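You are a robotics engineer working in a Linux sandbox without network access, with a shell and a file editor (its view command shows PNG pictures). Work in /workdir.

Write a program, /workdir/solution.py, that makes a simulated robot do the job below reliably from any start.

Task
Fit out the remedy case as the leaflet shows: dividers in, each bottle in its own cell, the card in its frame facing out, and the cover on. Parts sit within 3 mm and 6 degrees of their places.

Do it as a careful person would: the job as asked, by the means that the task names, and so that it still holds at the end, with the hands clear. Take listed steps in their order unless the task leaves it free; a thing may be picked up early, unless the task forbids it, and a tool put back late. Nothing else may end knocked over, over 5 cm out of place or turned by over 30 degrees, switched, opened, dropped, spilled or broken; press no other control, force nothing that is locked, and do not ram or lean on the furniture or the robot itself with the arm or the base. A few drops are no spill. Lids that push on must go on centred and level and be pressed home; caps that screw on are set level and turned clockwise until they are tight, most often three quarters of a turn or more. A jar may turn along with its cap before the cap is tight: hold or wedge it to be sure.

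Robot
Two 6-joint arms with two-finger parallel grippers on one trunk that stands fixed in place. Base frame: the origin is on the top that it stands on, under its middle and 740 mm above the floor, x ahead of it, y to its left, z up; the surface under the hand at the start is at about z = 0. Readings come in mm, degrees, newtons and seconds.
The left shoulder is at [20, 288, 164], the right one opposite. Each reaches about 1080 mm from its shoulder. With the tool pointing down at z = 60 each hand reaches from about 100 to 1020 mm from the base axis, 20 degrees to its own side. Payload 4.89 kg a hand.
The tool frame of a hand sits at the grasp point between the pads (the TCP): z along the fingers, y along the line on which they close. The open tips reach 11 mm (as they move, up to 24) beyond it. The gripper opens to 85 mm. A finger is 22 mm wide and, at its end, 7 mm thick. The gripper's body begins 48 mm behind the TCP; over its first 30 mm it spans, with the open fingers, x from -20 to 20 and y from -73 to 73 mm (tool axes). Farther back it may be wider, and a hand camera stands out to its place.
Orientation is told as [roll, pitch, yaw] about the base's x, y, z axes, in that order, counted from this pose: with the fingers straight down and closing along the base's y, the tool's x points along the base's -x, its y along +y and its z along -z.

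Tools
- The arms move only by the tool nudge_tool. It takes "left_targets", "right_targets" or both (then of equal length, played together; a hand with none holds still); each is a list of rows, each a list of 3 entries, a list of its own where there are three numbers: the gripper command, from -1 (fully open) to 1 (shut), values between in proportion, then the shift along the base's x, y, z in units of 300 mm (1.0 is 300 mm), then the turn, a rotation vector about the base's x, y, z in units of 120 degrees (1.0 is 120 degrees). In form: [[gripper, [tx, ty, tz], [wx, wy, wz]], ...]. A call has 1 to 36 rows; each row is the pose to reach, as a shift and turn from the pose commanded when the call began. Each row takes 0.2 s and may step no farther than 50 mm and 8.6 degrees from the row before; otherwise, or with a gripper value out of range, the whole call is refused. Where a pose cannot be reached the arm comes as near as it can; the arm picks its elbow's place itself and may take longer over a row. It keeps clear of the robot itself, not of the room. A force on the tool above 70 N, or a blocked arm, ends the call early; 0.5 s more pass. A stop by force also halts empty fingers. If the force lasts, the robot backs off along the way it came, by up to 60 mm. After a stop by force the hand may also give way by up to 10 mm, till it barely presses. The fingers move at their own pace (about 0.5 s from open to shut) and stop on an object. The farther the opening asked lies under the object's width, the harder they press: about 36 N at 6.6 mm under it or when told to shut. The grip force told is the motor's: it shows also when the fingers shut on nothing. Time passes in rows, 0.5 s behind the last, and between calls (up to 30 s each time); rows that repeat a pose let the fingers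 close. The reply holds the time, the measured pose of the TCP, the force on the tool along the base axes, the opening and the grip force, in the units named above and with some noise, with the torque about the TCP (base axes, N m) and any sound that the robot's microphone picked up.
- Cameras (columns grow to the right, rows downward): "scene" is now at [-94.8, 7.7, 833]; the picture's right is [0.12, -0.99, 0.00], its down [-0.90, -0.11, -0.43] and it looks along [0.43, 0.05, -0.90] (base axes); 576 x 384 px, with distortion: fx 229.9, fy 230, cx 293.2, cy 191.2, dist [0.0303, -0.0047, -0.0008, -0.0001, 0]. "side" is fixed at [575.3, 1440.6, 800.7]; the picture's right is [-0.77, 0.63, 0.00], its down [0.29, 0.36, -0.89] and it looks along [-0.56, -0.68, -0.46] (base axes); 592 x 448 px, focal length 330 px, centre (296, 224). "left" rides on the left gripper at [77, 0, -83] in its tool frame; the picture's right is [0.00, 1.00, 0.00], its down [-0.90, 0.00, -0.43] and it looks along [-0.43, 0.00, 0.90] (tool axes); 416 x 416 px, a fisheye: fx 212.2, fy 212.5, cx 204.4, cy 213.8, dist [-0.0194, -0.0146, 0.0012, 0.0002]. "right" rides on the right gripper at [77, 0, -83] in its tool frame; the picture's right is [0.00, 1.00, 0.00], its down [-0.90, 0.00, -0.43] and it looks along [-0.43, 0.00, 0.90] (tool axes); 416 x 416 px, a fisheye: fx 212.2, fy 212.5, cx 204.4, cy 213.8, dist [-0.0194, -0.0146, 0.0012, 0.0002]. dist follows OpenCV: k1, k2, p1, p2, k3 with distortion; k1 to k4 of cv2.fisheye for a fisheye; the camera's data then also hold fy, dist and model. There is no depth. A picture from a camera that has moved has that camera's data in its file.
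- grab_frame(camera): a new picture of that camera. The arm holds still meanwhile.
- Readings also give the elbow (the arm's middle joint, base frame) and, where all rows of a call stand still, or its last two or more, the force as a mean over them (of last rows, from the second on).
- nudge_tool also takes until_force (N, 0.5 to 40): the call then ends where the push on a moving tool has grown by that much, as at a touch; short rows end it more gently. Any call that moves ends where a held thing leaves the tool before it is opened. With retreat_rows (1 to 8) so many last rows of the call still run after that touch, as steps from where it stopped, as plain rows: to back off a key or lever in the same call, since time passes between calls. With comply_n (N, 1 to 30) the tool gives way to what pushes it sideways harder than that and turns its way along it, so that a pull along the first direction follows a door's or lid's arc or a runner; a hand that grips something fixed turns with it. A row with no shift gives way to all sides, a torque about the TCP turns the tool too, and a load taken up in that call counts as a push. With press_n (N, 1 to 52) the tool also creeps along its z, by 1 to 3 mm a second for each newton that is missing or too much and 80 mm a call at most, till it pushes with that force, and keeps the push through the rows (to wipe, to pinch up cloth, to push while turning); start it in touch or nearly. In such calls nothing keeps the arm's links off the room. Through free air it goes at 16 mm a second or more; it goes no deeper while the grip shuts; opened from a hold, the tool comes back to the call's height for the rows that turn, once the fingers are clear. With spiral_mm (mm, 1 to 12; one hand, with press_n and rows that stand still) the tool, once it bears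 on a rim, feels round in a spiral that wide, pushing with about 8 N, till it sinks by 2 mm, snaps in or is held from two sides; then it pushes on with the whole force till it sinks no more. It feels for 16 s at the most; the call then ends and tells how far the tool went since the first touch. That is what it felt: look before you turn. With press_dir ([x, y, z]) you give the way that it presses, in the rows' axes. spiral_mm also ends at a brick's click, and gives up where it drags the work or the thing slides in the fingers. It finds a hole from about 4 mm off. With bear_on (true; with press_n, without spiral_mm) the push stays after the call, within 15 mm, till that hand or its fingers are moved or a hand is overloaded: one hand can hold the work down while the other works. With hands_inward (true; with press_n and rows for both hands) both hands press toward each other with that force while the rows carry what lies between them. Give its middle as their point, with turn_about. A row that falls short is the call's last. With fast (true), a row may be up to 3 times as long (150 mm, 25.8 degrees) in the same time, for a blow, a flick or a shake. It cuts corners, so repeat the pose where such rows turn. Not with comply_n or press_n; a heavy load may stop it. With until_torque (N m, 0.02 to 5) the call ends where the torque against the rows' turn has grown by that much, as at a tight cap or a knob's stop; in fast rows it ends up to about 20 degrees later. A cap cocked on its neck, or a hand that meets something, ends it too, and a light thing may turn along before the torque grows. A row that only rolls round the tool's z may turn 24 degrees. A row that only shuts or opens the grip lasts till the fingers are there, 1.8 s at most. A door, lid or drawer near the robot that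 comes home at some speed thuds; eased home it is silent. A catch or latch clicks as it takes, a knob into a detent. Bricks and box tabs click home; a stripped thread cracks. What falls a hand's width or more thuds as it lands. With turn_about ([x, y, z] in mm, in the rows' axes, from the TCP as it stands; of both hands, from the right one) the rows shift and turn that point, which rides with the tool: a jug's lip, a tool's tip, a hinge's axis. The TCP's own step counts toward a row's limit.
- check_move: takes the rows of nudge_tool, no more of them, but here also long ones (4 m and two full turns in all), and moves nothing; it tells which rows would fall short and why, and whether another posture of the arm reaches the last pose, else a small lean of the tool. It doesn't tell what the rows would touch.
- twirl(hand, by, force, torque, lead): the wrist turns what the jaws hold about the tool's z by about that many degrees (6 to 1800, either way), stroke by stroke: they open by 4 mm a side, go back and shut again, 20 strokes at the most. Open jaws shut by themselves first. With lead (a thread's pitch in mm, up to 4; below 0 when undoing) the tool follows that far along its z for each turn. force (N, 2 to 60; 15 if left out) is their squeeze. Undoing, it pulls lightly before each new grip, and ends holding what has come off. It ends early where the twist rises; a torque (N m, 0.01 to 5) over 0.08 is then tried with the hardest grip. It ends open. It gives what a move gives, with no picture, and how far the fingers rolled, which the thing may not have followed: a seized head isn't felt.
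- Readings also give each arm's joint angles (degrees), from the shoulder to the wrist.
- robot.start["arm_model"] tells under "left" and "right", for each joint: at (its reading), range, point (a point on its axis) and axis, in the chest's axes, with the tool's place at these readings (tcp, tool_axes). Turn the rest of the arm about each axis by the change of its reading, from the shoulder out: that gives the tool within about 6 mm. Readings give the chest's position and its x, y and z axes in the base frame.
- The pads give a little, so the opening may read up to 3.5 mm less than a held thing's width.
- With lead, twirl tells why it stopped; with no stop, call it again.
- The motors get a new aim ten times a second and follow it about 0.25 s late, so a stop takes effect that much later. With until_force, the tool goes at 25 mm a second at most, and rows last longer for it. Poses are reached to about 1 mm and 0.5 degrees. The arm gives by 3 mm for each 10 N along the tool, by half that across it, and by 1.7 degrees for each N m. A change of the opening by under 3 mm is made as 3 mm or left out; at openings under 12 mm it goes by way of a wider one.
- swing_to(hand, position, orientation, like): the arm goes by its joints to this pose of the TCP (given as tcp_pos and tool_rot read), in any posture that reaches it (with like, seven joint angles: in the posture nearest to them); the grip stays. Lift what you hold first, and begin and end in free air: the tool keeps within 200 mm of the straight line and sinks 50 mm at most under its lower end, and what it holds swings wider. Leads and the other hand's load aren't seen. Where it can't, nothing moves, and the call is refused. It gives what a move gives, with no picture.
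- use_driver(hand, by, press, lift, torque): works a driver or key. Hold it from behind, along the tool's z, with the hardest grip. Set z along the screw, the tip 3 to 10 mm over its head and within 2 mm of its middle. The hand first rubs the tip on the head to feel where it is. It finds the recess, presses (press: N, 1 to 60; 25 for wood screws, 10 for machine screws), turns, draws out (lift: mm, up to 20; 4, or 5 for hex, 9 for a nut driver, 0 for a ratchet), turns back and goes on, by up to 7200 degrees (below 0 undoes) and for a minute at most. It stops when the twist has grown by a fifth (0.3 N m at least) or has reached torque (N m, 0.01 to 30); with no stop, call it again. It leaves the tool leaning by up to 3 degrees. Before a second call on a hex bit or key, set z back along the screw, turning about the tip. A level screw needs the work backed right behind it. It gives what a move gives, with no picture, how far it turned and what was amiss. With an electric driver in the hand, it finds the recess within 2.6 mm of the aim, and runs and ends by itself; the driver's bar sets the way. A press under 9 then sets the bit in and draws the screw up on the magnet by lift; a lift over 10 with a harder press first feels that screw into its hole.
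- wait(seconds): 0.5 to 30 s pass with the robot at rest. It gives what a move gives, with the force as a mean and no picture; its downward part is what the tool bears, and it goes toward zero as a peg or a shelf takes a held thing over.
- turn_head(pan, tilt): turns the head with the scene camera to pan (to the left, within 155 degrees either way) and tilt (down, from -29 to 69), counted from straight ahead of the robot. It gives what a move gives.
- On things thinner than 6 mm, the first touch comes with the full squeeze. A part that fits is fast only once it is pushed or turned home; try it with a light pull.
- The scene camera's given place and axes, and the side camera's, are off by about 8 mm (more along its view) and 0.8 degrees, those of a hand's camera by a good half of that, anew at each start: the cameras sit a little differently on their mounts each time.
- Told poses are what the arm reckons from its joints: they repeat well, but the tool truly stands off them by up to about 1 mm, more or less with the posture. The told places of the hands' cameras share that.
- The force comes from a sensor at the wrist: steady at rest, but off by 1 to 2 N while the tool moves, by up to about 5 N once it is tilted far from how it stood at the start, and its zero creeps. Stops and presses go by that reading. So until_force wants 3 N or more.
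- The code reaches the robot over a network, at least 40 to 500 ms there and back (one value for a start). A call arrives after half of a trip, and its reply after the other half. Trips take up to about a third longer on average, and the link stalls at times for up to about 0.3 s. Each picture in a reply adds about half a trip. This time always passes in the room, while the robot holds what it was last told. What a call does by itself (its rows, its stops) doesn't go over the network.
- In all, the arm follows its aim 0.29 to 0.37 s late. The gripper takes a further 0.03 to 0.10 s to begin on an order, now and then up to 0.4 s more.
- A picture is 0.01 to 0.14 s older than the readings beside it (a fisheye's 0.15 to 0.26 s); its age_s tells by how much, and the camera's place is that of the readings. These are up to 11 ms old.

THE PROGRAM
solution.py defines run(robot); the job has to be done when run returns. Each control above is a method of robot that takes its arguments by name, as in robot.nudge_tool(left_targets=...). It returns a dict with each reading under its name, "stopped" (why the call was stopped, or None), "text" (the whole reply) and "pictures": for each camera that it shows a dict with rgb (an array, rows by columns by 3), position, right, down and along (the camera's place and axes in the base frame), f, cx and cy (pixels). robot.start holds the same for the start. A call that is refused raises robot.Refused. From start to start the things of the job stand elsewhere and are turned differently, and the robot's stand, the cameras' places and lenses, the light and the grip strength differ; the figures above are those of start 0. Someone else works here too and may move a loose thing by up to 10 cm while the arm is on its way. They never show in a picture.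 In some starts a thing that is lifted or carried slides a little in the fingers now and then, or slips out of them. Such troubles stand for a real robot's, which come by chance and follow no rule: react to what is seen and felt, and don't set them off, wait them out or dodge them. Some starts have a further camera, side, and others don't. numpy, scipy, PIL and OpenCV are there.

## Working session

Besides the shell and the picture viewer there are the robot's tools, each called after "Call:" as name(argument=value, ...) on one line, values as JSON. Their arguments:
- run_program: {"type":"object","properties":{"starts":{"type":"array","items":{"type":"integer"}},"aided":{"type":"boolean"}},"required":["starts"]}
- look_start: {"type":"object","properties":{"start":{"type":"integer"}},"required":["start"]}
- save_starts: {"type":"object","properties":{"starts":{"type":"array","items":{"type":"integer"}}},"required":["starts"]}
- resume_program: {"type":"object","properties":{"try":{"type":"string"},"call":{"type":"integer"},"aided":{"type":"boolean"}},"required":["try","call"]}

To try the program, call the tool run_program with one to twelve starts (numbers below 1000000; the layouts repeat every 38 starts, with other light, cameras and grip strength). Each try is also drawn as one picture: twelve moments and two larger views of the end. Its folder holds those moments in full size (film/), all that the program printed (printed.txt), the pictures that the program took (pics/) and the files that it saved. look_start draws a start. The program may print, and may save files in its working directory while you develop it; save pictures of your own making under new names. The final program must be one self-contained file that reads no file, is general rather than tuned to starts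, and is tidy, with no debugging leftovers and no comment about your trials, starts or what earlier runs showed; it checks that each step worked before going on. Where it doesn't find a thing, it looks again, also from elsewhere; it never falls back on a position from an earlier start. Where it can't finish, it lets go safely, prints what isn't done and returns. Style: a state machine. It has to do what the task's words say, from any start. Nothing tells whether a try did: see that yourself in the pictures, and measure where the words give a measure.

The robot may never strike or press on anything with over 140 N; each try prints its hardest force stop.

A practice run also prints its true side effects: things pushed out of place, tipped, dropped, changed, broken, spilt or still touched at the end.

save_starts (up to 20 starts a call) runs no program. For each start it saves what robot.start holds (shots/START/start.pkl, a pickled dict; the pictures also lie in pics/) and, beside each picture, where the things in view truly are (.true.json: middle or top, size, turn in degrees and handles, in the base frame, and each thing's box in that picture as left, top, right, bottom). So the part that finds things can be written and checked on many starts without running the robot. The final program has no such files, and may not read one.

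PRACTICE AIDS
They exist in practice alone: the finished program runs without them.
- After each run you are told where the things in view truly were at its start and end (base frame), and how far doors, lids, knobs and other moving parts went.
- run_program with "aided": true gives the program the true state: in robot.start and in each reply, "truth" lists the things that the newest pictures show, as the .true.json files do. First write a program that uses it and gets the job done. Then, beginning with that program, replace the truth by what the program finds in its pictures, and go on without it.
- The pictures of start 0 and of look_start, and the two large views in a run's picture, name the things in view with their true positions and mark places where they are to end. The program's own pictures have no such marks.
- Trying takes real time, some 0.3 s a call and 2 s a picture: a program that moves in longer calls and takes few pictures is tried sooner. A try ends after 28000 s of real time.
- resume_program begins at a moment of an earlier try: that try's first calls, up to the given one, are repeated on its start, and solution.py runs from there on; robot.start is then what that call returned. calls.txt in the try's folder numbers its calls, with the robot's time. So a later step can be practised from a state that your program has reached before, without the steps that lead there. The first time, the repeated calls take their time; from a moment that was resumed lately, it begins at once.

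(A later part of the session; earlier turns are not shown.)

```bash
cd /workdir; cat src/g_job.py
```

```text
# ---------------------------------------------------------------- the job

TRAVEL_Z = 130.0                # hand and load stay above this on their way
HOVER_Z = {"divider": LINER_Z + 16, "card": LINER_Z + 16}
FINGER_GAP = {"divider": 17, "card": 16, "cover": 24}
BOTTLE_FINGER_GAP = 16
LEAST_ROOM, AMPLE_ROOM = 2.5, 10.0
MOST_TRIES = 4


class Step(Enum):
    SURVEY = auto()
    CHOOSE = auto()
    APPROACH = auto()
    SEARCH = auto()
    GRASP = auto()
    CARRY = auto()
    INSERT = auto()
    RELEASE = auto()
    CHECK = auto()
    GIVE_UP = auto()
    FINISH = auto()
    DONE = auto()


def hold_on(part, yaw, pitch):
    """The pose of a hand that holds a part, in the part's frame."""
    hold = frame(yaw=yaw, pitch=pitch) @ frame(z=tip_depth(part.width) - 7)
    return raised(hold, part.tips_z + 7 * np.cos(np.radians(pitch)) + 11 * abs(np.sin(np.radians(pitch))))


def opening_for(part):
    return round(part.width + FINGER_GAP.get(part.kind, BOTTLE_FINGER_GAP))


def at_least(pose, z):
    return raised(pose, max(z - pose[2, 3], 0))


def by_rows(stages):
    """The values for each row of a move; each stage gives its number of rows and the values at its end."""
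    table = np.array(stages, float)
    marks = np.cumsum(table[:, 0])
    return np.array([np.interp(np.arange(marks[-1] + 1), marks, column) for column in table.T[1:]]).T


class Job:
    def __init__(self, robot):
        self.arms = [Arm(robot, "left"), Arm(robot, "right")]
        self.scene = Scene()
        self.arm = self.arms[0]     # the arm at work
        self.part = None            # the part that is being fitted
        self.hold = None            # the hand's pose in that part's frame
        self.holding = self.is_mapped = False
        self.goal = None            # where that part goes, in the case's frame

    def run(self):
        step = Step.SURVEY
        while step is not Step.DONE:
            step = getattr(self, step.name.lower())()

    # ------------------------------------------------------------ moving about

    def room(self, pose, opening, but=None, enough=AMPLE_ROOM):
        return clearance(hand_body(round(opening)), pose, self.scene.obstacles(but), enough)

    def is_passable(self, arm, pose):
        part = self.part if self.holding and arm is self.arm else None
        if part and clearance(part.body, pose @ inv(self.hold), self.scene.obstacles(part), AMPLE_ROOM) < LEAST_ROOM:
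            return False
        bottles = [(other.body, other.pose) for other in self.scene.parts
                   if other.is_bottle and other.pose is not None and other is not part]
        return (arm.posture(pose)[0] > LEAST_REACH - 4 and self.room(pose, arm.width, part) >= LEAST_ROOM
                and clearance(SHOULDER_BODY, arm.shoulder(pose), bottles) > 0)

    def lead(self, arm, goal, beyond=()):
        """Leads a hand over everything to a pose, if it can go on from there to the poses beyond."""
        height = TRAVEL_Z + (self.hold[2, 3] if self.holding and arm is self.arm else 24)
        is_near = gap_between(arm.aim, goal) < 12 and norm(turn_between(arm.aim, goal)) < 8
        start, end = (arm.aim, goal) if is_near else (at_least(arm.aim, height), at_least(goal, height))
        for bulge in (0, 60, -60, 130):
            way = arm.arc(start, end, bulge)
            if all(self.is_passable(arm, pose) for pose in way) and arm.can_follow([start, *way, goal, *beyond]):
                return arm.follow([start, *way, goal])
            if len(way) == 1:
                break
        return False

    def park(self, arm, swing_out=False):
        """Lifts an arm out of the way, and swings it outward if asked and its shoulder can pass."""
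        heading = max(arm.side * arm.posture(arm.aim)[1], 0)
        for pose in map(arm.parked, (94, heading) if swing_out else (heading,)):
            if gap_between(arm.aim, pose) < 10 or self.lead(arm, pose):
                break

    def travel(self, arm, goal, beyond=()):
        other = next(other for other in self.arms if other is not arm)
        self.park(other, self.is_mapped and norm(goal[:2, 3] - other.base) < 340)
        self.arm = arm
        return self.lead(arm, goal, beyond)

    def snaps_from(self, arm, poses):
        return (arm.snap() for pose in poses if arm.reaches(pose) and self.travel(arm, pose))

    # ------------------------------------------------------------ getting to know the table

    def overview(self, arm, shift=0):
        near, far = (330, 110) if arm.side > 0 else (-280, -80)
        return self.snaps_from(arm, [frame(330, near + shift, 330, pitch=10), frame(470, near + shift, 300),
                                     frame(470, far + shift, 300), frame(330, far + shift, 330, pitch=10)])

    def calibrate(self, arm):
        """Learns how a camera sits on its hand from three sides of the case."""
        centre = self.scene.case[:2, 3]
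        heading = arm.posture(frame(*centre))[1]
        poses = [frame(*centre, z, heading + turn) @ frame(60)
                 for turn, z in ((-100, 155), (0, 230), (100, 155), (50, 170), (-50, 170))]
        shots = list(itertools.islice(self.snaps_from(arm, poses), 3))
        if len(shots) < 2:
            return False
        views = [arm.view(shot) for shot in shots]
        fit = fit_model(views, [Solid(case_boxes())], self.scene.case, ON_TABLE, (10, 6, 3, 2, 2), (5, 5, 5, 1, 1, 1))
        if fit.quality < 0.8:
            self.scene.case = self.scene.fit_case(views, guess_case(views)).pose
            return False
        arm.mount = arm.mount @ fit.mount
        sides = [fit.pose, fit.pose @ frame(yaw=180)]
        self.scene.case = self.scene.fit_case([arm.view(shot) for shot in shots], sides, searches=(2,)).pose
        return True

    def survey(self):
        scene, shots = self.scene, []
        for arm in self.arms:
            own = list(self.overview(arm))
            arm.table_colour = np.median([picture["rgb"][40:220, 90:326] for picture, *_ in own], (0, 1, 2))
            shots += [(arm, shot) for shot in own]
        views = [arm.view(shot) for arm, shot in shots]
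        scene.leaflet = find_leaflet(views)
        scene.case = scene.fit_case(views, guess_case(views)).pose
        if scene.case is None or not all(any(self.calibrate(arm) for _ in range(3)) for arm in self.arms[::-1]):
            return Step.GIVE_UP
        views = [arm.view(shot) for arm, shot in shots]
        scene.see_cover(views)
        scene.see_rack(views)
        scene.see_bottles(views)
        self.is_mapped = True
        return Step.CHOOSE

    def search(self):
        """Looks over the whole table again, each time from other places."""
        scene, shift = self.scene, (0, 50, -50)[self.part.tries % 3]
        views = [arm.view(shot) for arm in self.arms for shot in self.overview(arm, shift)]
        scene.see_case(views)
        if self.part.is_bottle:
            scene.see_bottles(views)
        elif self.part is scene.cover:
            scene.see_cover(views)
        elif self.part.in_rack is not None:
            scene.see_rack(views)
        return Step.CHOOSE

    # ------------------------------------------------------------ taking a part

    def choose(self):
        self.part = next((part for part in self.scene.parts if not part.fitted), None)
        if self.part is None:
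            return Step.FINISH
        self.part.tries += 1
        if self.part.tries > MOST_TRIES:
            return Step.GIVE_UP
        return Step.SEARCH if self.part.pose is None else Step.APPROACH

    def goals(self, arm, hold):
        """The part's possible poses in the case's frame, the best for this arm and hold first."""
        part, rated = self.part, []
        for yaw in part.home_yaws:
            goal = part.home @ frame(yaw=yaw)
            hand = self.scene.case @ goal @ hold
            if arm.reaches(hand):
                room = self.room(raised(hand, 5 if part is self.scene.card else 0), opening_for(part) - 4, part)
                if room >= LEAST_ROOM:
                    rated.append((norm(turn_between(arm.aim, hand)) / 200 + abs(arm.posture(hand)[2]) / 100 - room, goal))
        return [goal for _, goal in sorted(rated, key=lambda entry: entry[0])]

    def grips(self):
        """The arms and holds by which the part can be taken and put in its place, the best first."""
        part, queue = self.part, []
        pitches = (0,) if part is self.scene.cover else (0, 10, 17, 24, 31, 38, 45, -10, -20)
        for index, (arm, yaw, pitch) in enumerate(itertools.product(self.arms, part.grip_yaws, pitches)):
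            hold = hold_on(part, yaw, pitch)
            radius, _, twist = arm.posture(part.pose @ hold)
            if arm.reaches(part.pose @ hold):
                cost = abs(twist) / 60 + max(pitch / 8, -pitch / 4) + 3 * (arm is not self.arm) + max(radius - 700, 0) / 30
                heapq.heappush(queue, (cost, index, False, arm, hold))
        while queue:
            cost, index, has_room, arm, hold = heapq.heappop(queue)
            if not has_room:
                room = self.room(part.pose @ hold, opening_for(part), part)
                if room >= LEAST_ROOM:
                    heapq.heappush(queue, (cost + AMPLE_ROOM - room, index, True, arm, hold))
            elif self.goals(arm, hold):
                yield arm, hold

    def approach(self):
        part = self.part
        for arm, hold in itertools.islice(self.grips(), 40):
            hand = part.pose @ hold
            if self.travel(arm, at_least(hand, TRAVEL_Z + 30), [hand]):
                break
        else:
            return Step.SEARCH
        arm.set_opening(opening_for(part))
        expected = part.pose
        if not self.scene.see_part(arm.look(), part):
            return Step.SEARCH
        self.hold = hold
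        if part is self.scene.cover and abs(wrap(yaw_of(part.pose) - yaw_of(expected))) > 90:
            part.pose = part.pose @ frame(yaw=180)
        if part.is_bottle:
            part.pose, self.hold = part.pose @ frame(yaw=yaw_of(hand) - yaw_of(part.pose)), frame(yaw=-yaw_of(hold)) @ hold
        if gap_between(expected, part.pose) > 10 or self.room(part.pose @ self.hold, arm.opening, part) < LEAST_ROOM - 1:
            return Step.CHOOSE
        return Step.GRASP

    def rise(self):
        self.arm.follow([at_least(self.arm.aim, TRAVEL_Z + 30)])

    def is_held(self):
        return abs(self.arm.width - self.part.width + 0.5) < (1.2 if self.part.width < 6 else 4)

    def grasp(self):
        arm, part = self.arm, self.part
        hand = part.pose @ self.hold
        above = raised(hand, part.body.edges[0][:, 2].max() - part.tips_z + 8)
        if arm.follow([raised(hand, arm.aim[2, 3] - hand[2, 3]), above], 25, 0) and arm.follow([hand], 5, until_force=6):
            arm.set_opening(0)
            if self.is_held():
                self.holding, part.in_rack = True, None
                self.hold = inv(part.pose) @ shifted(hand, [0, 0, arm.pose[2, 3] - hand[2, 3]])
                self.see_hold(arm.look(), may_have_slid=False)
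                return Step.CARRY
            arm.set_opening(opening_for(part))
        self.rise()
        return Step.CHOOSE

    # ------------------------------------------------------------ putting it in

    def see_hold(self, view, may_have_slid=True):
        """Measures how the part sits in the fingers."""
        part, hand = self.part, self.arm.pose
        if part is self.scene.cover:
            freedom = (3, 3, 6 * may_have_slid, may_have_slid, may_have_slid, 2)
        else:
            freedom = (4, 0.3, 6 * may_have_slid, 0, (3 if part.is_bottle else 0.8) * may_have_slid, 0 if part.is_bottle else 0.3)
        fit = fit_model([view], part.looks, hand @ inv(self.hold), freedom, (6, 3, 2) if may_have_slid else (3, 2))
        if fit.quality > 0.3:
            self.hold = inv(fit.pose) @ hand
        part.pose = hand @ inv(self.hold)
        return fit.quality > 0.3

    def hand_at(self, z, along=0.0, across=0.0, **turns):
        """The hand's pose that has the part over its place, with the middle of its foot at height z."""
        return self.scene.case @ self.goal @ frame(along, across, z - self.goal[2, 3], **turns) @ self.hold

    def foot_z(self):
        return (self.arm.pose @ inv(self.hold))[2, 3]

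    def lose_part(self):
        self.holding, self.part.pose = False, None
        self.arm.set_opening(opening_for(self.part))
        self.rise()
        return Step.CHOOSE

    def carry(self):
        arm, part, scene = self.arm, self.part, self.scene
        height = HOVER_Z.get(part.kind, TRAVEL_Z)
        aside = {"divider": 14, "cover": 120}.get(part.kind, 0)
        if not arm.follow([raised(arm.aim, 40)], step=15, settle=0) or not self.is_held():
            return self.lose_part()
        for _ in range(4):
            for self.goal in self.goals(arm, self.hold):
                hover = self.hand_at(height)
                hover = shifted(hover, apply(frame(yaw=yaw_of(hover)), [aside, 0, 0]))
                if self.travel(arm, hover, [self.hand_at(self.goal[2, 3])]) or not self.is_held():
                    break
            else:
                return Step.GIVE_UP
            if not self.is_held():
                return self.lose_part()
            view, case = arm.look(), scene.case
            self.see_hold(view)
            if scene.see_case([view]) and gap_between(case, scene.case) < 4:
                return Step.INSERT
        return Step.GIVE_UP

    def lower(self, start, stages, force):
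        """Lowers the part by stages (height, step) until it meets something; gives the height of its foot."""
        self.arm.follow([self.hand_at(start)])
        heights = [start]
        for z, step in stages:
            heights += list(np.linspace(heights[-1], z, int(np.ceil((heights[-1] - z) / step)) + 1)[1:])
        self.arm.follow([self.hand_at(z) for z in heights[1:]], until_force=force)
        return self.foot_z()

    def insert(self):
        part = self.part
        floor = self.goal[2, 3]
        if part.is_bottle:
            seated = self.lower(TRAVEL_Z - 10, [(floor + 6, 5), (floor - 6, 1.2)], 3.5) < floor + 12
        elif part.kind == "divider":
            seated = self.seat_divider()
        elif part.kind == "card":
            seated = self.seat_card()
        else:
            seated = self.seat_cover()
        if not self.is_held():
            return self.lose_part()
        if seated:
            return Step.RELEASE
        part.tries += 1
        return Step.CARRY if part.tries <= MOST_TRIES else Step.GIVE_UP

    def rest_on_rim(self, rim_z, offsets, force):
        """Sets a flat part down on the case's rim beside its place, to learn how deep it sits in the fingers.

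        A firm push also sets it level. Then the part and the case are measured again.
        """
        arm = self.arm
        for across in sorted(offsets, key=abs):
            above = self.hand_at(LINER_Z + 14, across=across)
            if self.is_passable(arm, above) and arm.can_follow([above, raised(above, -20)]):
                break
        else:
            return False
        arm.follow([above])
        arm.follow([self.hand_at(rim_z - 12, across=across)], 1.5, until_force=force)
        if abs(self.foot_z() - rim_z) > 10 or not self.is_held():
            return False
        self.hold = inv(level(arm.pose @ inv(self.hold), rim_z)) @ arm.pose
        arm.follow([self.hand_at(LINER_Z + 5, across=across), self.hand_at(LINER_Z + 5)], 20, 2)
        view = arm.look()
        return self.see_hold(view, may_have_slid=False) and self.scene.see_case([view])

    def feel_for(self, top_z, depth, shifts, force):
        """Tries the part at shifts (along, across) from its place until it goes below the rim at top_z."""
        for shift in shifts:
            self.arm.follow([at_least(self.arm.aim, self.hand_at(top_z + 3)[2, 3]), self.hand_at(top_z + 3, *shift)])
            self.arm.follow([self.hand_at(top_z - depth - 2, *shift)], 1, until_force=force)
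            if self.foot_z() < top_z - depth or not self.is_held():
                self.hold = frame(*shift) @ self.hold
                return True
        return False

    def seat_card(self):
        shifts = sorted(grid_points(np.arange(-2, 3) * 1.2, np.arange(-3, 4) * 0.55, (0,))[:, :2].tolist(),
                        key=lambda shift: np.hypot(shift[0] / 2, shift[1]))
        if not (self.rest_on_rim(WALL_Z, [-71 - FRAME_Y], 3) and self.feel_for(FRAME_TOP_Z, 3, shifts[:23], 3)):
            return False
        tips_z = min(corner[2] for corner in apply(self.hold, grid_points((-11, 11), (0,), (-tip_depth(0),))))
        end = max(LINER_Z + 1.5 - tips_z, FRAME_FLOOR_Z)
        self.arm.follow([self.hand_at(end)], 1.5, until_force=7)
        return self.foot_z() < end + 3

    def sway_down(self, stages, sway, force):
        """Eases a flat part down between its guides, swaying across so that it drops into them.

        Each stage gives its rows, the heights of the part's two ends and its shift along its length.
        """
        length = np.ptp(self.part.body.edges[0][:, 0])
        poses = []
        for row, (first, second, along) in enumerate(by_rows(stages)):
            across = sway * np.sin(row * np.pi / 4)
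            poses.append(self.hand_at((first + second) / 2, along, across, pitch=np.degrees((second - first) / length)))
        self.arm.follow(poses[:1])
        return self.arm.follow(poses[1:], settle=2, until_force=force)

    def seat_divider(self):
        """Dips one end below the wall's top and pushes it against the wall, so that the other end clears."""
        rims = apply(inv(self.goal), [(87.8, 65.8, 0), (-87.8, -65.8, 0)])[:, 1]
        if not self.rest_on_rim(LINER_Z, rims, 14):
            return False
        free = self.arm.force[2]
        stages = [(0, 50, 55, -1.5), (12, 46, 51, -1.5), (12, 42, 45.5, -1.5), (12, 36.5, 43, -1.5),
                  (4, 36, 43, 1.8), (16, 35, 35, 2.6)]
        if not self.sway_down(stages, 1.5, 8) or self.arm.force[2] - free > 2.5:
            return False
        self.scene.move_case(self.scene.case @ self.goal @ frame(2.1) @ inv(self.goal))
        for _ in range(3):
            z = self.foot_z()
            self.sway_down([(0, z + 1, z + 1, 0), (24, FLOOR_Z - 6, FLOOR_Z - 6, 0)], 0.6, 14)
            if self.foot_z() < FLOOR_Z + 2:
                return True
        return False

    def seat_cover(self):
        """Hooks one corner of the cover over the liner, draws it tight and lets the other corners down."""
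        arm = self.arm
        arm.follow([self.hand_at(TRAVEL_Z - 5)])
        arm.follow([self.hand_at(LINER_Z + 14)], 5, until_force=5)
        arm.follow([self.hand_at(LINER_Z + 12, yaw=2.5), self.hand_at(LINER_Z - 12, yaw=2.5)], 1.5, until_force=18)
        if abs(self.foot_z() - LINER_Z) > 10 or not self.is_held():
            return False
        self.hold = inv(level(arm.pose @ inv(self.hold), LINER_Z)) @ arm.pose
        self.see_hold(arm.look(), may_have_slid=False)
        for side in (1, -1, 1, -1):
            stages = [(0, 57, 6, 2.5, 0), (8, 49, 6, 2.5, 0), (8, 49, 6, -2, 0.8), (24, 42.5, 0, -2, 1.2), (4, 42, 0, -1, 0)]
            poses = [self.hand_at(z, side * shift, side * shift, yaw=sway * np.sin(row * np.pi / 4),
                                  pitch=side * np.degrees(dip / 180), roll=-side * np.degrees(dip / 136))
                     for row, (z, dip, shift, sway) in enumerate(by_rows(stages))]
            arm.follow([at_least(arm.aim, poses[0][2, 3]), poses[0]])
            arm.follow(poses[1:], until_force=15)
            arm.follow([raised(arm.aim, WALL_Z - 9 - self.foot_z())], 1, until_force=20)
            if self.foot_z() < WALL_Z + 1.5 or not self.is_held():
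                return True
        return False

    def release(self):
        arm, part = self.arm, self.part
        part.pose = arm.pose @ inv(self.hold)
        arm.set_opening(opening_for(part) - 4)
        self.holding = False
        arm.follow([raised(arm.aim, 8), raised(arm.aim, 24), at_least(raised(arm.aim, 28), TRAVEL_Z + 30)])
        return Step.CHECK

    def check(self):
        part, scene = self.part, self.scene
        if part is scene.cover:
            self.arm.set_opening(0)
            self.arm.follow([raised(self.arm.aim, -14)], 1.5, until_force=25)
            self.arm.follow([raised(self.arm.aim, 30)])
        view = self.arm.look()
        part.pose = scene.case @ self.goal
        if part is not scene.cover:
            scene.see_case([view])
        fit = fit_model([scene.screened(view, [part])], part.looks, scene.case @ self.goal, (3, 3, 0, 0, 0, 0), (3, 2))
        part.pose, part.fitted = fit.pose, True
        return Step.CHOOSE

    # ------------------------------------------------------------ ending

    def give_up(self):
        print("Not done:", ", ".join(part.name for part in self.scene.parts if not part.fitted))
        return Step.FINISH

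    def finish(self):
        if not self.holding:
            for arm in self.arms:
                self.park(arm)
        return Step.DONE


def run(robot):
    Job(robot).run()
```

```bash
cd /workdir; cat src/d_vision.py; ls dev; cat dev/build.py
```

```text
# ---------------------------------------------------------------- seeing

WORK_X, WORK_Y = (-30.0, 700.0), (-520.0, 640.0)


def on_work_area(point):
    return WORK_X[0] < point[0] < WORK_X[1] and WORK_Y[0] < point[1] < WORK_Y[1]


def ramp(values, start, end):
    return np.clip((values - start) / (end - start), 0, 1)


def colour_layers(rgb, table_colour):
    """Splits a picture into layers by colour, with the wooden table as the reference for the light."""
    red, green, blue = np.moveaxis(rgb * np.float32([1.0, 0.75, 0.55] / table_colour), -1, 0)
    most, least = np.maximum.reduce([red, green, blue]), np.minimum.reduce([red, green, blue])
    excess = {"red": red - 1.8 * green - 0.2,
              "yellow": np.minimum(2.1 * green - blue - 1.2 * red, 3.0 * (red - 0.8 * green)),
              "green": 2.0 * np.minimum(green - 1.15 * red, green - 1.15 * blue),
              "blue": np.minimum(blue - 1.3 * red, 2.5 * (blue - green))}
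    layers = {name: 0.7 * np.maximum(values, 0) for name, values in excess.items()}
    layers.update({"is " + name: ramp((values - 0.05) / (most + 0.3), 0.0, 0.12) for name, values in excess.items()})
    layers["is white"] = ramp(least, 0.6, 1.1) * ramp(least / (most + 0.01), 0.6, 0.75)
    layers["is dark"] = ramp(most, 0.9, 0.5)
    layers["pale"] = np.sqrt(np.maximum(0.62 * red + 0.72 * green - 0.3 * blue, 0) + 0.05)
    redness = (red - green) / (red + green + 0.1) - 0.5 * (green - blue) / (green + blue + 0.1)
    layers["walnut"] = cv2.GaussianBlur(5 * np.clip(redness, 0.03, 0.15), None, 1.0)
    return layers


class View:
    """One picture of a hand camera. `camera` is its pose: x right, y down, z along the view."""

    def __init__(self, picture, camera, screens, table_colour):
        self.rgb = np.asarray(picture["rgb"], np.float32)
        self.focal = np.array([picture["f"], picture.get("fy", picture["f"])], float)
        self.centre = np.array([picture["cx"], picture["cy"]], float)
        self.distortion = np.array(picture["dist"], float)
        self.camera, self.screens = camera, screens
        self.layers = colour_layers(self.rgb, table_colour)

    @property
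    def origin(self):
        return self.camera[:3, 3]

    def behind(self, screens):
        """The same view, knowing of further things (body, pose) that may hide others."""
        view = copy.copy(self)
        view.screens = self.screens + screens
        return view

    def lens(self, angle):
        return np.polyval(np.r_[self.distortion[::-1], 1], angle ** 2)

    def project(self, points, camera=None):
        camera = self.camera if camera is None else camera
        local = (np.asarray(points, float) - camera[:3, 3]) @ camera[:3, :3]
        radius = np.hypot(local[..., 0], local[..., 1]) + 1e-9
        angle = np.minimum(np.arctan2(radius, local[..., 2]), 1.4)
        return local[..., :2] * (angle * self.lens(angle) / radius)[..., None] * self.focal + self.centre

    def rays(self, pixels):
        plane = (np.asarray(pixels, float) - self.centre) / self.focal
        angle = bent = np.minimum(norm(plane, axis=-1), 1.2)
        for _ in range(6):
            angle = bent / self.lens(angle)
        local = np.concatenate([unit(plane) * np.sin(angle)[..., None], np.cos(angle)[..., None]], -1)
        return local @ self.camera[:3, :3].T

    def on_plane(self, pixels, z):
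        rays = self.rays(pixels)
        return self.origin + rays * ((z - self.origin[2]) / np.minimum(rays[..., 2], -1e-3))[..., None]

    def sample(self, layer, pixels):
        grid = np.float32(pixels).reshape(-1, pixels.shape[-2], 2)
        values = cv2.remap(self.layers[layer], grid, None, cv2.INTER_CUBIC, borderMode=cv2.BORDER_REPLICATE)
        return values.reshape(pixels.shape[:-1])

    def shows(self, points):
        """Which points lie inside the picture with nothing known in front of them."""
        pixels = self.project(points)
        seen = (norm(pixels - self.centre, axis=1) < 218) & (pixels > 5).all(1)
        seen &= (pixels < np.array(self.rgb.shape[1::-1]) - 6).all(1)
        for body, pose in self.screens:
            back = inv(pose)
            origin = apply(back, self.origin)
            seen[seen] = body.cast(origin, apply(back, points[seen]) - origin)[0] > 0.99
        return seen

    def from_above(self, layer, z, xs, ys):
        """A layer laid out on the level plane at height z, and where it is valid."""
        points = np.stack(np.broadcast_arrays(xs[None, :], ys[:, None], z), -1)
        coarse = points[::3, ::3]
        seen = self.shows(coarse.reshape(-1, 3)).reshape(coarse.shape[:2])
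        return self.sample(layer, self.project(points)), cv2.resize(np.float32(seen), points.shape[1::-1]) > 0.99

    def mean_over(self, layer, points):
        """The mean of a layer over those of the points that are in view, and their share."""
        seen = self.shows(points)
        return float(self.sample(layer, self.project(points)) @ seen / (seen.sum() + 1e-9)), seen.mean()


def match_edges(view, model, pose, search):
    """Looks for a model's outlines within `search` pixels of where they should appear.

    Gives the model's points, the pixels found, the normals in the picture and the edges' strengths.
    """
    origin = apply(inv(pose), view.origin)
    points, directions = model.outline(origin)
    rays = points - origin
    keep = (model.cast(origin, rays)[0] > 0.995) & (norm(np.cross(unit(rays), directions), axis=1) > 0.25)
    keep[keep] = view.shows(apply(pose, points[keep]))
    points, directions, rays = points[keep], directions[keep], rays[keep]
    aside = unit(np.cross(rays, directions)) * 0.003 * norm(rays, axis=1, keepdims=True)
    (reach_a, tone_a), (reach_b, tone_b) = model.cast(origin, rays + aside), model.cast(origin, rays - aside)
    keep = (abs(tone_a - tone_b) >= 1.5) & (np.minimum(reach_a, reach_b) < 1.05)
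    if not keep.any():
        return np.empty((0, 3)), np.empty((0, 2)), np.empty((0, 2)), np.empty(0)
    points, directions, to_bright = points[keep], directions[keep], (aside * np.sign(tone_a - tone_b)[:, None])[keep]
    pixels = view.project(apply(pose, points))
    tangents = unit(view.project(apply(pose, points + directions * 0.1)) - pixels)
    normals = tangents[:, ::-1] * [1, -1]
    normals *= np.sign(((view.project(apply(pose, points + to_bright)) - pixels) * normals).sum(1))[:, None]
    distinct = np.unique(np.round(np.c_[pixels / 2, normals]), axis=0, return_index=True)[1]
    points, pixels, tangents, normals = points[distinct], pixels[distinct], tangents[distinct], normals[distinct]

    steps = np.arange(-search - 1.5, search + 1.51, 0.25)
    lines = pixels[:, None] + steps[None, :, None] * normals[:, None]
    profile = np.mean([view.sample(model.layer, lines + side * tangents[:, None]) for side in (-1, 0, 1)], 0)
    slope = 4 * ndimage.gaussian_filter1d(profile, 2.5, axis=1, order=1, mode="nearest")
    inner = slope[:, 1:-1]
    is_peak = (inner >= slope[:, :-2]) & (inner > slope[:, 2:]) & (abs(steps[1:-1]) <= search)
    best = (is_peak * inner * np.exp(-0.5 * (steps[1:-1] / search) ** 2)).argmax(1)
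    rows = np.arange(len(points))
    before, peak, after = slope[rows, best], slope[rows, best + 1], slope[rows, best + 2]
    offset = steps[best + 1] + 0.25 * np.clip((after - before) / (4 * peak - 2 * before - 2 * after + 1e-9), -1, 1)
    return points, pixels + offset[:, None] * normals, normals, np.maximum(peak, 0) * is_peak[rows, best]


@dataclass
class Fit:
    pose: np.ndarray
    quality: float       # the share of the outline that was found
    count: int           # the number of points on the outline that are in view
    mount: np.ndarray    # the correction of the camera's place on the hand

    @property
    def merit(self):
        return self.quality * self.count / (self.count + 15)


ON_TABLE = (30, 30, 0, 0, 0, 20)


def fit_model(views, models, pose, freedom=ON_TABLE, searches=(6, 3, 2), mount_freedom=(0,) * 6):
    """Moves a thing until the outlines of its models agree with the pictures.

    `freedom` tells how far the pose may be off along and about its own axes, `mount_freedom` the
    same for the camera on the hand. The last unknown is how much bright areas spread in a picture.
    """
    spread = np.r_[freedom, mount_freedom, 0.5]
    free, values = spread > 0, np.zeros(13)
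    for search in searches:
        matches = []
        for view, model in itertools.product(views, models):
            corrected = view.behind([])
            corrected.camera = view.camera @ small_move(values[6:12])
            matches.append((view, *match_edges(corrected, model, pose @ small_move(values), search)))
        strengths = np.concatenate([match[4] for match in matches])
        if len(strengths) < 8:
            return Fit(pose, 0.0, len(strengths), np.eye(4))

        def misses(guess):
            values[free] = guess
            moved, mount = pose @ small_move(values), small_move(values[6:12])
            return values[12] + np.concatenate([
                ((view.project(apply(moved, points), view.camera @ mount) - found) * normals).sum(1)
                for view, points, found, normals, _ in matches])

        def costs(guess):
            miss, scale = misses(guess), max(search / 5, 0.5)
            softened = np.sign(miss) * scale * np.sqrt(np.log1p((miss / scale) ** 2))
            return np.r_[softened * np.clip(strengths / 0.06, 0, 1), guess / spread[free]]

        miss = misses(least_squares(costs, values[free], max_nfev=12).x)
    quality = float(np.mean((abs(miss) < 1.0) * np.clip(strengths / 0.04, 0, 1)))
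    return Fit(pose @ small_move(values), quality, len(miss), small_move(values[6:12]))


def best_fit(views, models, guesses, freedom=ON_TABLE, searches=(6, 3, 2)):
    fits = [fit_model(views, models, guess, freedom, searches) for guess in guesses]
    return max(fits, key=lambda fit: fit.merit, default=Fit(None, 0.0, 0, np.eye(4)))


def guess_by_bars(views, bars, z, count, yaws=range(0, 360, 3)):
    """Poses at which bright level bars (x0, x1, y0, y1) at height z match the pictures best."""
    cell = 2.5
    origins = np.array([view.origin for view in views])
    xs, ys = (np.arange(max(low - 100, centres.min() - 330), min(high + 100, centres.max() + 330), cell)
              for (low, high), centres in zip((WORK_X, WORK_Y), origins.T))
    total, weights = np.zeros((2, len(ys), len(xs)), np.float32)
    for view in views:
        plane, seen = view.from_above("pale", z, xs, ys)
        ridges = np.tanh((cv2.GaussianBlur(plane, None, 0.8) - cv2.GaussianBlur(plane, None, 3.5)) / 0.08)
        offset = np.hypot(xs[None, :] - view.origin[0], ys[:, None] - view.origin[1])
        weight = np.float32(seen / (1 + (offset / 200) ** 4))
        total, weights = total + ridges * weight, weights + weight
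    ridges = total / (weights + 0.03)
    half = int(np.abs(bars).max() * 1.42 / cell) + 1
    dots = np.concatenate([np.linspace([x0, y0, 0], [x1, y1, 0], 80) for x0, x1, y0, y1 in bars])
    found = []
    for yaw in yaws:
        pattern = np.zeros((2 * half + 1, 2 * half + 1), np.float32)
        columns, rows = (np.round(apply(frame(yaw=yaw), dots)[:, :2] / cell).astype(int) + half).T
        pattern[rows, columns] = 1
        scores = cv2.filter2D(ridges, -1, pattern / pattern.sum(), borderType=cv2.BORDER_CONSTANT)
        row, column = np.unravel_index(scores.argmax(), scores.shape)
        found.append((scores[row, column], xs[column], ys[row], yaw))
    chosen = []
    for _, x, y, yaw in sorted(found, reverse=True):
        if all(np.hypot(x - other[0], y - other[1]) > 15 or abs(wrap(yaw - other[2])) > 12 for other in chosen):
            chosen.append((x, y, yaw))
    return [frame(x, y, 0, yaw) for x, y, yaw in chosen[:count]]


def grid_points(xs, ys, zs):
    return np.array(list(itertools.product(xs, ys, zs)), float)


def guess_case(views):
    """Poses at which the pale liner of the case may be; they may be off by a half turn."""
    ring = [(-88, 88, side * 66, side * 66) for side in (-1, 1)] + [(side * 88, side * 88, -66, 66) for side in (-1, 1)]
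    return guess_by_bars(views, ring, LINER_Z - 4, 3, range(0, 180, 3))


def find_cover(views, cover, allowed):
    """Finds the cover by its knob, the one yellow disc that all views show at that height."""
    disc = grid_points((-7, 0, 7), (-7, 0, 7), (0,))

    def yellowness(place):
        means, shares = np.array([view.mean_over("is yellow", place + disc) for view in views]).T
        return means @ shares / (shares.sum() + 1)

    spots = [view.on_plane(centre, KNOB_TOP) for view in views for centre in blob_centres(view, "yellow", 25)]
    knob = max(filter(allowed, spots), key=yellowness, default=None)
    if knob is None:
        return Fit(None, 0.0, 0, np.eye(4))
    corners = np.array([(96, 74, 0), (-96, 74, 0), (-96, -74, 0), (96, -74, 0)])
    sides = np.linspace(corners, np.roll(corners, 1, 0), 24, axis=1)[:, 2:-2]

    def contrast(pose):
        within, beyond = (apply(raised(pose, COVER_HEIGHT), sides * scale) for scale in (0.95, 1.05))
        total = 0.0
        for view, layer in itertools.product(views, ("pale", "walnut")):
            steps = view.sample(layer, view.project(within)) - view.sample(layer, view.project(beyond))
            total += abs((np.tanh(steps / 0.15) * view.shows(beyond.reshape(-1, 3)).reshape(4, -1)).sum(1)).sum()
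        return total

    guesses = sorted((frame(*knob[:2], 0, yaw) for yaw in range(0, 180, 3)), key=contrast)
    return best_fit(views, cover.looks, guesses[-3:])


def find_leaflet(views):
    """The pose of the leaflet's board, by the white along its foot and its sides."""
    def border(inset):
        half = LEAFLET_WIDTH / 2 - inset
        corners = [(0, -half, 150), (0, -half, inset), (0, half, inset), (0, half, 150)]
        return np.concatenate([np.linspace(start, end, 12) for start, end in zip(corners, corners[1:])])

    places = grid_points(range(440, 760, 8), range(-400, 500, 15), (0,))
    scores = np.zeros(len(places))
    for view, (inset, sign) in itertools.product(views, ((10, 1), (-10, -1))):
        points = places[:, None] + apply(frame(pitch=LEAFLET_LEAN), border(inset))
        scores += sign * view.sample("is white", view.project(points)).sum(1)
    return frame(*places[scores.argmax()], pitch=LEAFLET_LEAN)


def blob_centres(view, colour, least_area=5):
    mask = np.uint8(view.layers["is " + colour] > 0.6)
    _, _, stats, centres = cv2.connectedComponentsWithStats(mask)
    return [centre for centre, area in zip(centres[1:], stats[1:, cv2.CC_STAT_AREA]) if area >= least_area]


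def match_bottle(view, body, pose, reach):
    """Compares a drawing of a bottle with the picture, shifted by up to `reach` pixels.

    Gives the agreement (about 1 at most), the number of pixels compared and the best shift.
    """
    corners = view.project(apply(pose, grid_points((-18, 18), (-18, 18), (0, body.tops.max()))))
    low = np.maximum(corners.min(0).astype(int) - 3, reach)
    high = np.minimum(corners.max(0).astype(int) + 4, np.array(view.rgb.shape[1::-1]) - reach)
    if (high - low < 6).any():
        return 0.0, 0, np.zeros(2)
    pixels = np.stack(np.meshgrid(np.arange(low[0], high[0]), np.arange(low[1], high[1])), -1)
    rays = view.rays(pixels.reshape(-1, 2))
    distance, tone = body.cast(apply(inv(pose), view.origin), rays @ pose[:3, :3])
    hit = np.isfinite(distance)
    seen = hit.copy()
    seen[hit] = view.shows(view.origin + rays[hit] * distance[hit, None])
    if seen.sum() < max(25, 0.35 * hit.sum()):
        return 0.0, 0, np.zeros(2)
    hit, seen, tone = (values.reshape(pixels.shape[:2]) for values in (hit, seen, tone))
    window = np.s_[low[1] - reach:high[1] + reach, low[0] - reach:high[0] + reach]
    tinted, white, dark = (view.layers["is " + name][window] for name in (body.layer, "white", "dark"))
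    regions = [(seen & (tone == COLLAR), 2 * tinted - 1),
               (seen & (tone == LABEL), 2 * np.maximum(tinted, 0.85 * white) - 1),
               (seen & (tone == DARK), dark * (1 - tinted) - 0.7 * tinted - white),
               (seen & (tone == BULB), 2.5 * (dark * (1.5 - tinted) - 0.5 - 0.5 * white)),
               (seen & (tone == WHITE), 1.5 * (2 * white - 1)),
               (ndimage.binary_dilation(hit, iterations=3) & ~ndimage.binary_dilation(hit), -tinted)]
    scores = sum(cv2.matchTemplate(layer, np.float32(mask), cv2.TM_CCORR) for mask, layer in regions)
    row, column = np.unravel_index(scores.argmax(), scores.shape)
    return float(scores[row, column] / seen.sum()), int(seen.sum()), np.array([column, row]) - reach


def slide_bottle(view, body, pose, reaches=(10, 4, 2)):
    """Slides a bottle over the table to where it matches the picture best."""
    agreement = 0.0
    for reach in reaches:
        agreement, area, shift = match_bottle(view, body, pose, reach)
        if not area:
            break
        middle = apply(pose, [0, 0, 45])
        pose = shifted(pose, view.on_plane(view.project(middle) + shift, middle[2]) - middle)
    return agreement, pose


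def spot_bottles(views, colour, kinds, allowed):
    """Finds bottles of a colour that stand on the table at allowed places: {kind: pose}."""
    bodies = {kind: Lathe(PROFILES[kind], colour) for kind in kinds}
    guesses = []
    for view in views:
        for centre, z in itertools.product(blob_centres(view, colour), (25, 68)):
            place = view.on_plane(centre, z)
            if not allowed(place) or norm(place[:2] - view.origin[:2]) > 280:
                continue
            for kind, body in bodies.items():
                if not any(kind == other_kind and norm(place[:2] - other[:2, 3]) < 6 for other_kind, other in guesses):
                    agreement, pose = slide_bottle(view, body, frame(*place[:2]), (8, 3))
                    if agreement > 0.25 and allowed(pose[:3, 3]):
                        guesses.append((kind, pose))
    rated = []
    for kind, pose in guesses:
        near = [view for view in views if norm(pose[:2, 3] - view.origin[:2]) < 330]
        agreements, areas = np.array([match_bottle(view, bodies[kind], pose, 1)[:2] for view in near] + [(0, 0)]).T
        rated.append((np.maximum(agreements, 0) ** 2 @ areas / (areas.sum() + 150) ** 0.5, kind, pose))
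    sites = []
    for rating, kind, pose in sorted(rated, key=lambda entry: -entry[0]):
        site = next((site for site in sites if gap_between(site["centre"], pose) < 30), None)
        if site is None:
            sites.append(site := {"centre": pose})
        site.setdefault(kind, (rating, pose))
    ratings = np.array([[site.get(kind, (0,))[0] for site in sites] for kind in kinds])
    pairs = zip(*linear_sum_assignment(ratings, maximize=True))
    return {kinds[row]: sites[column][kinds[row]][1] for row, column in pairs if ratings[row, column] > 2}


base.py
build.py
corr0L.npy
errs.py
events.py
exp1.py
geo.py
lib.py
log.py
mounts.pkl
rel.py
show.py
sumry.py
t1.py
t10.py
t11.py
t12.py
t13.py
t14.py
t15.py
t16.py
t17.py
t18.py
t19.py
t2.py
t20.py
t21.py
t22.py
t23.py
t24.py
t3.py
t4.py
t5.py
t6.py
t7.py
t8.py
t9.py
tail.py
"""build.py clean | dev [stop=NAME] [resume=RUN:CALL] [code=...]"""
import glob,sys,pickle
src=''.join(open(f).read() for f in sorted(glob.glob('/workdir/src/[a-y]_*.py')))
if sys.argv[1]!='clean':
    opts=''
    for a in sys.argv[2:]:
        k,v=a.split('=',1)
        if k=='stop': opts+=f'STOP_AFTER = {v!r}\n'
        if k=='code': opts+=open(v).read()+'\n'
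        if k=='resume':
            run,call=v.split(':'); rec,states=pickle.load(open(f'/workdir/runs/{run}/rec.pkl','rb'))
            st=[s for s in states if s[0]==int(call)][-1]; print('resume at',st[:2])
            opts+=f'RESUME = {st!r}\nRESUME_START = { {k:v for k,v in rec[0][2].items() if k in ("arm_model","chest position","chest axes")}!r}\n'
    src+=open('/workdir/dev/tail.py').read().replace('#OPTIONS',opts)
open('/workdir/solution.py','w').write(src)
compile(src,'solution.py','exec')
```

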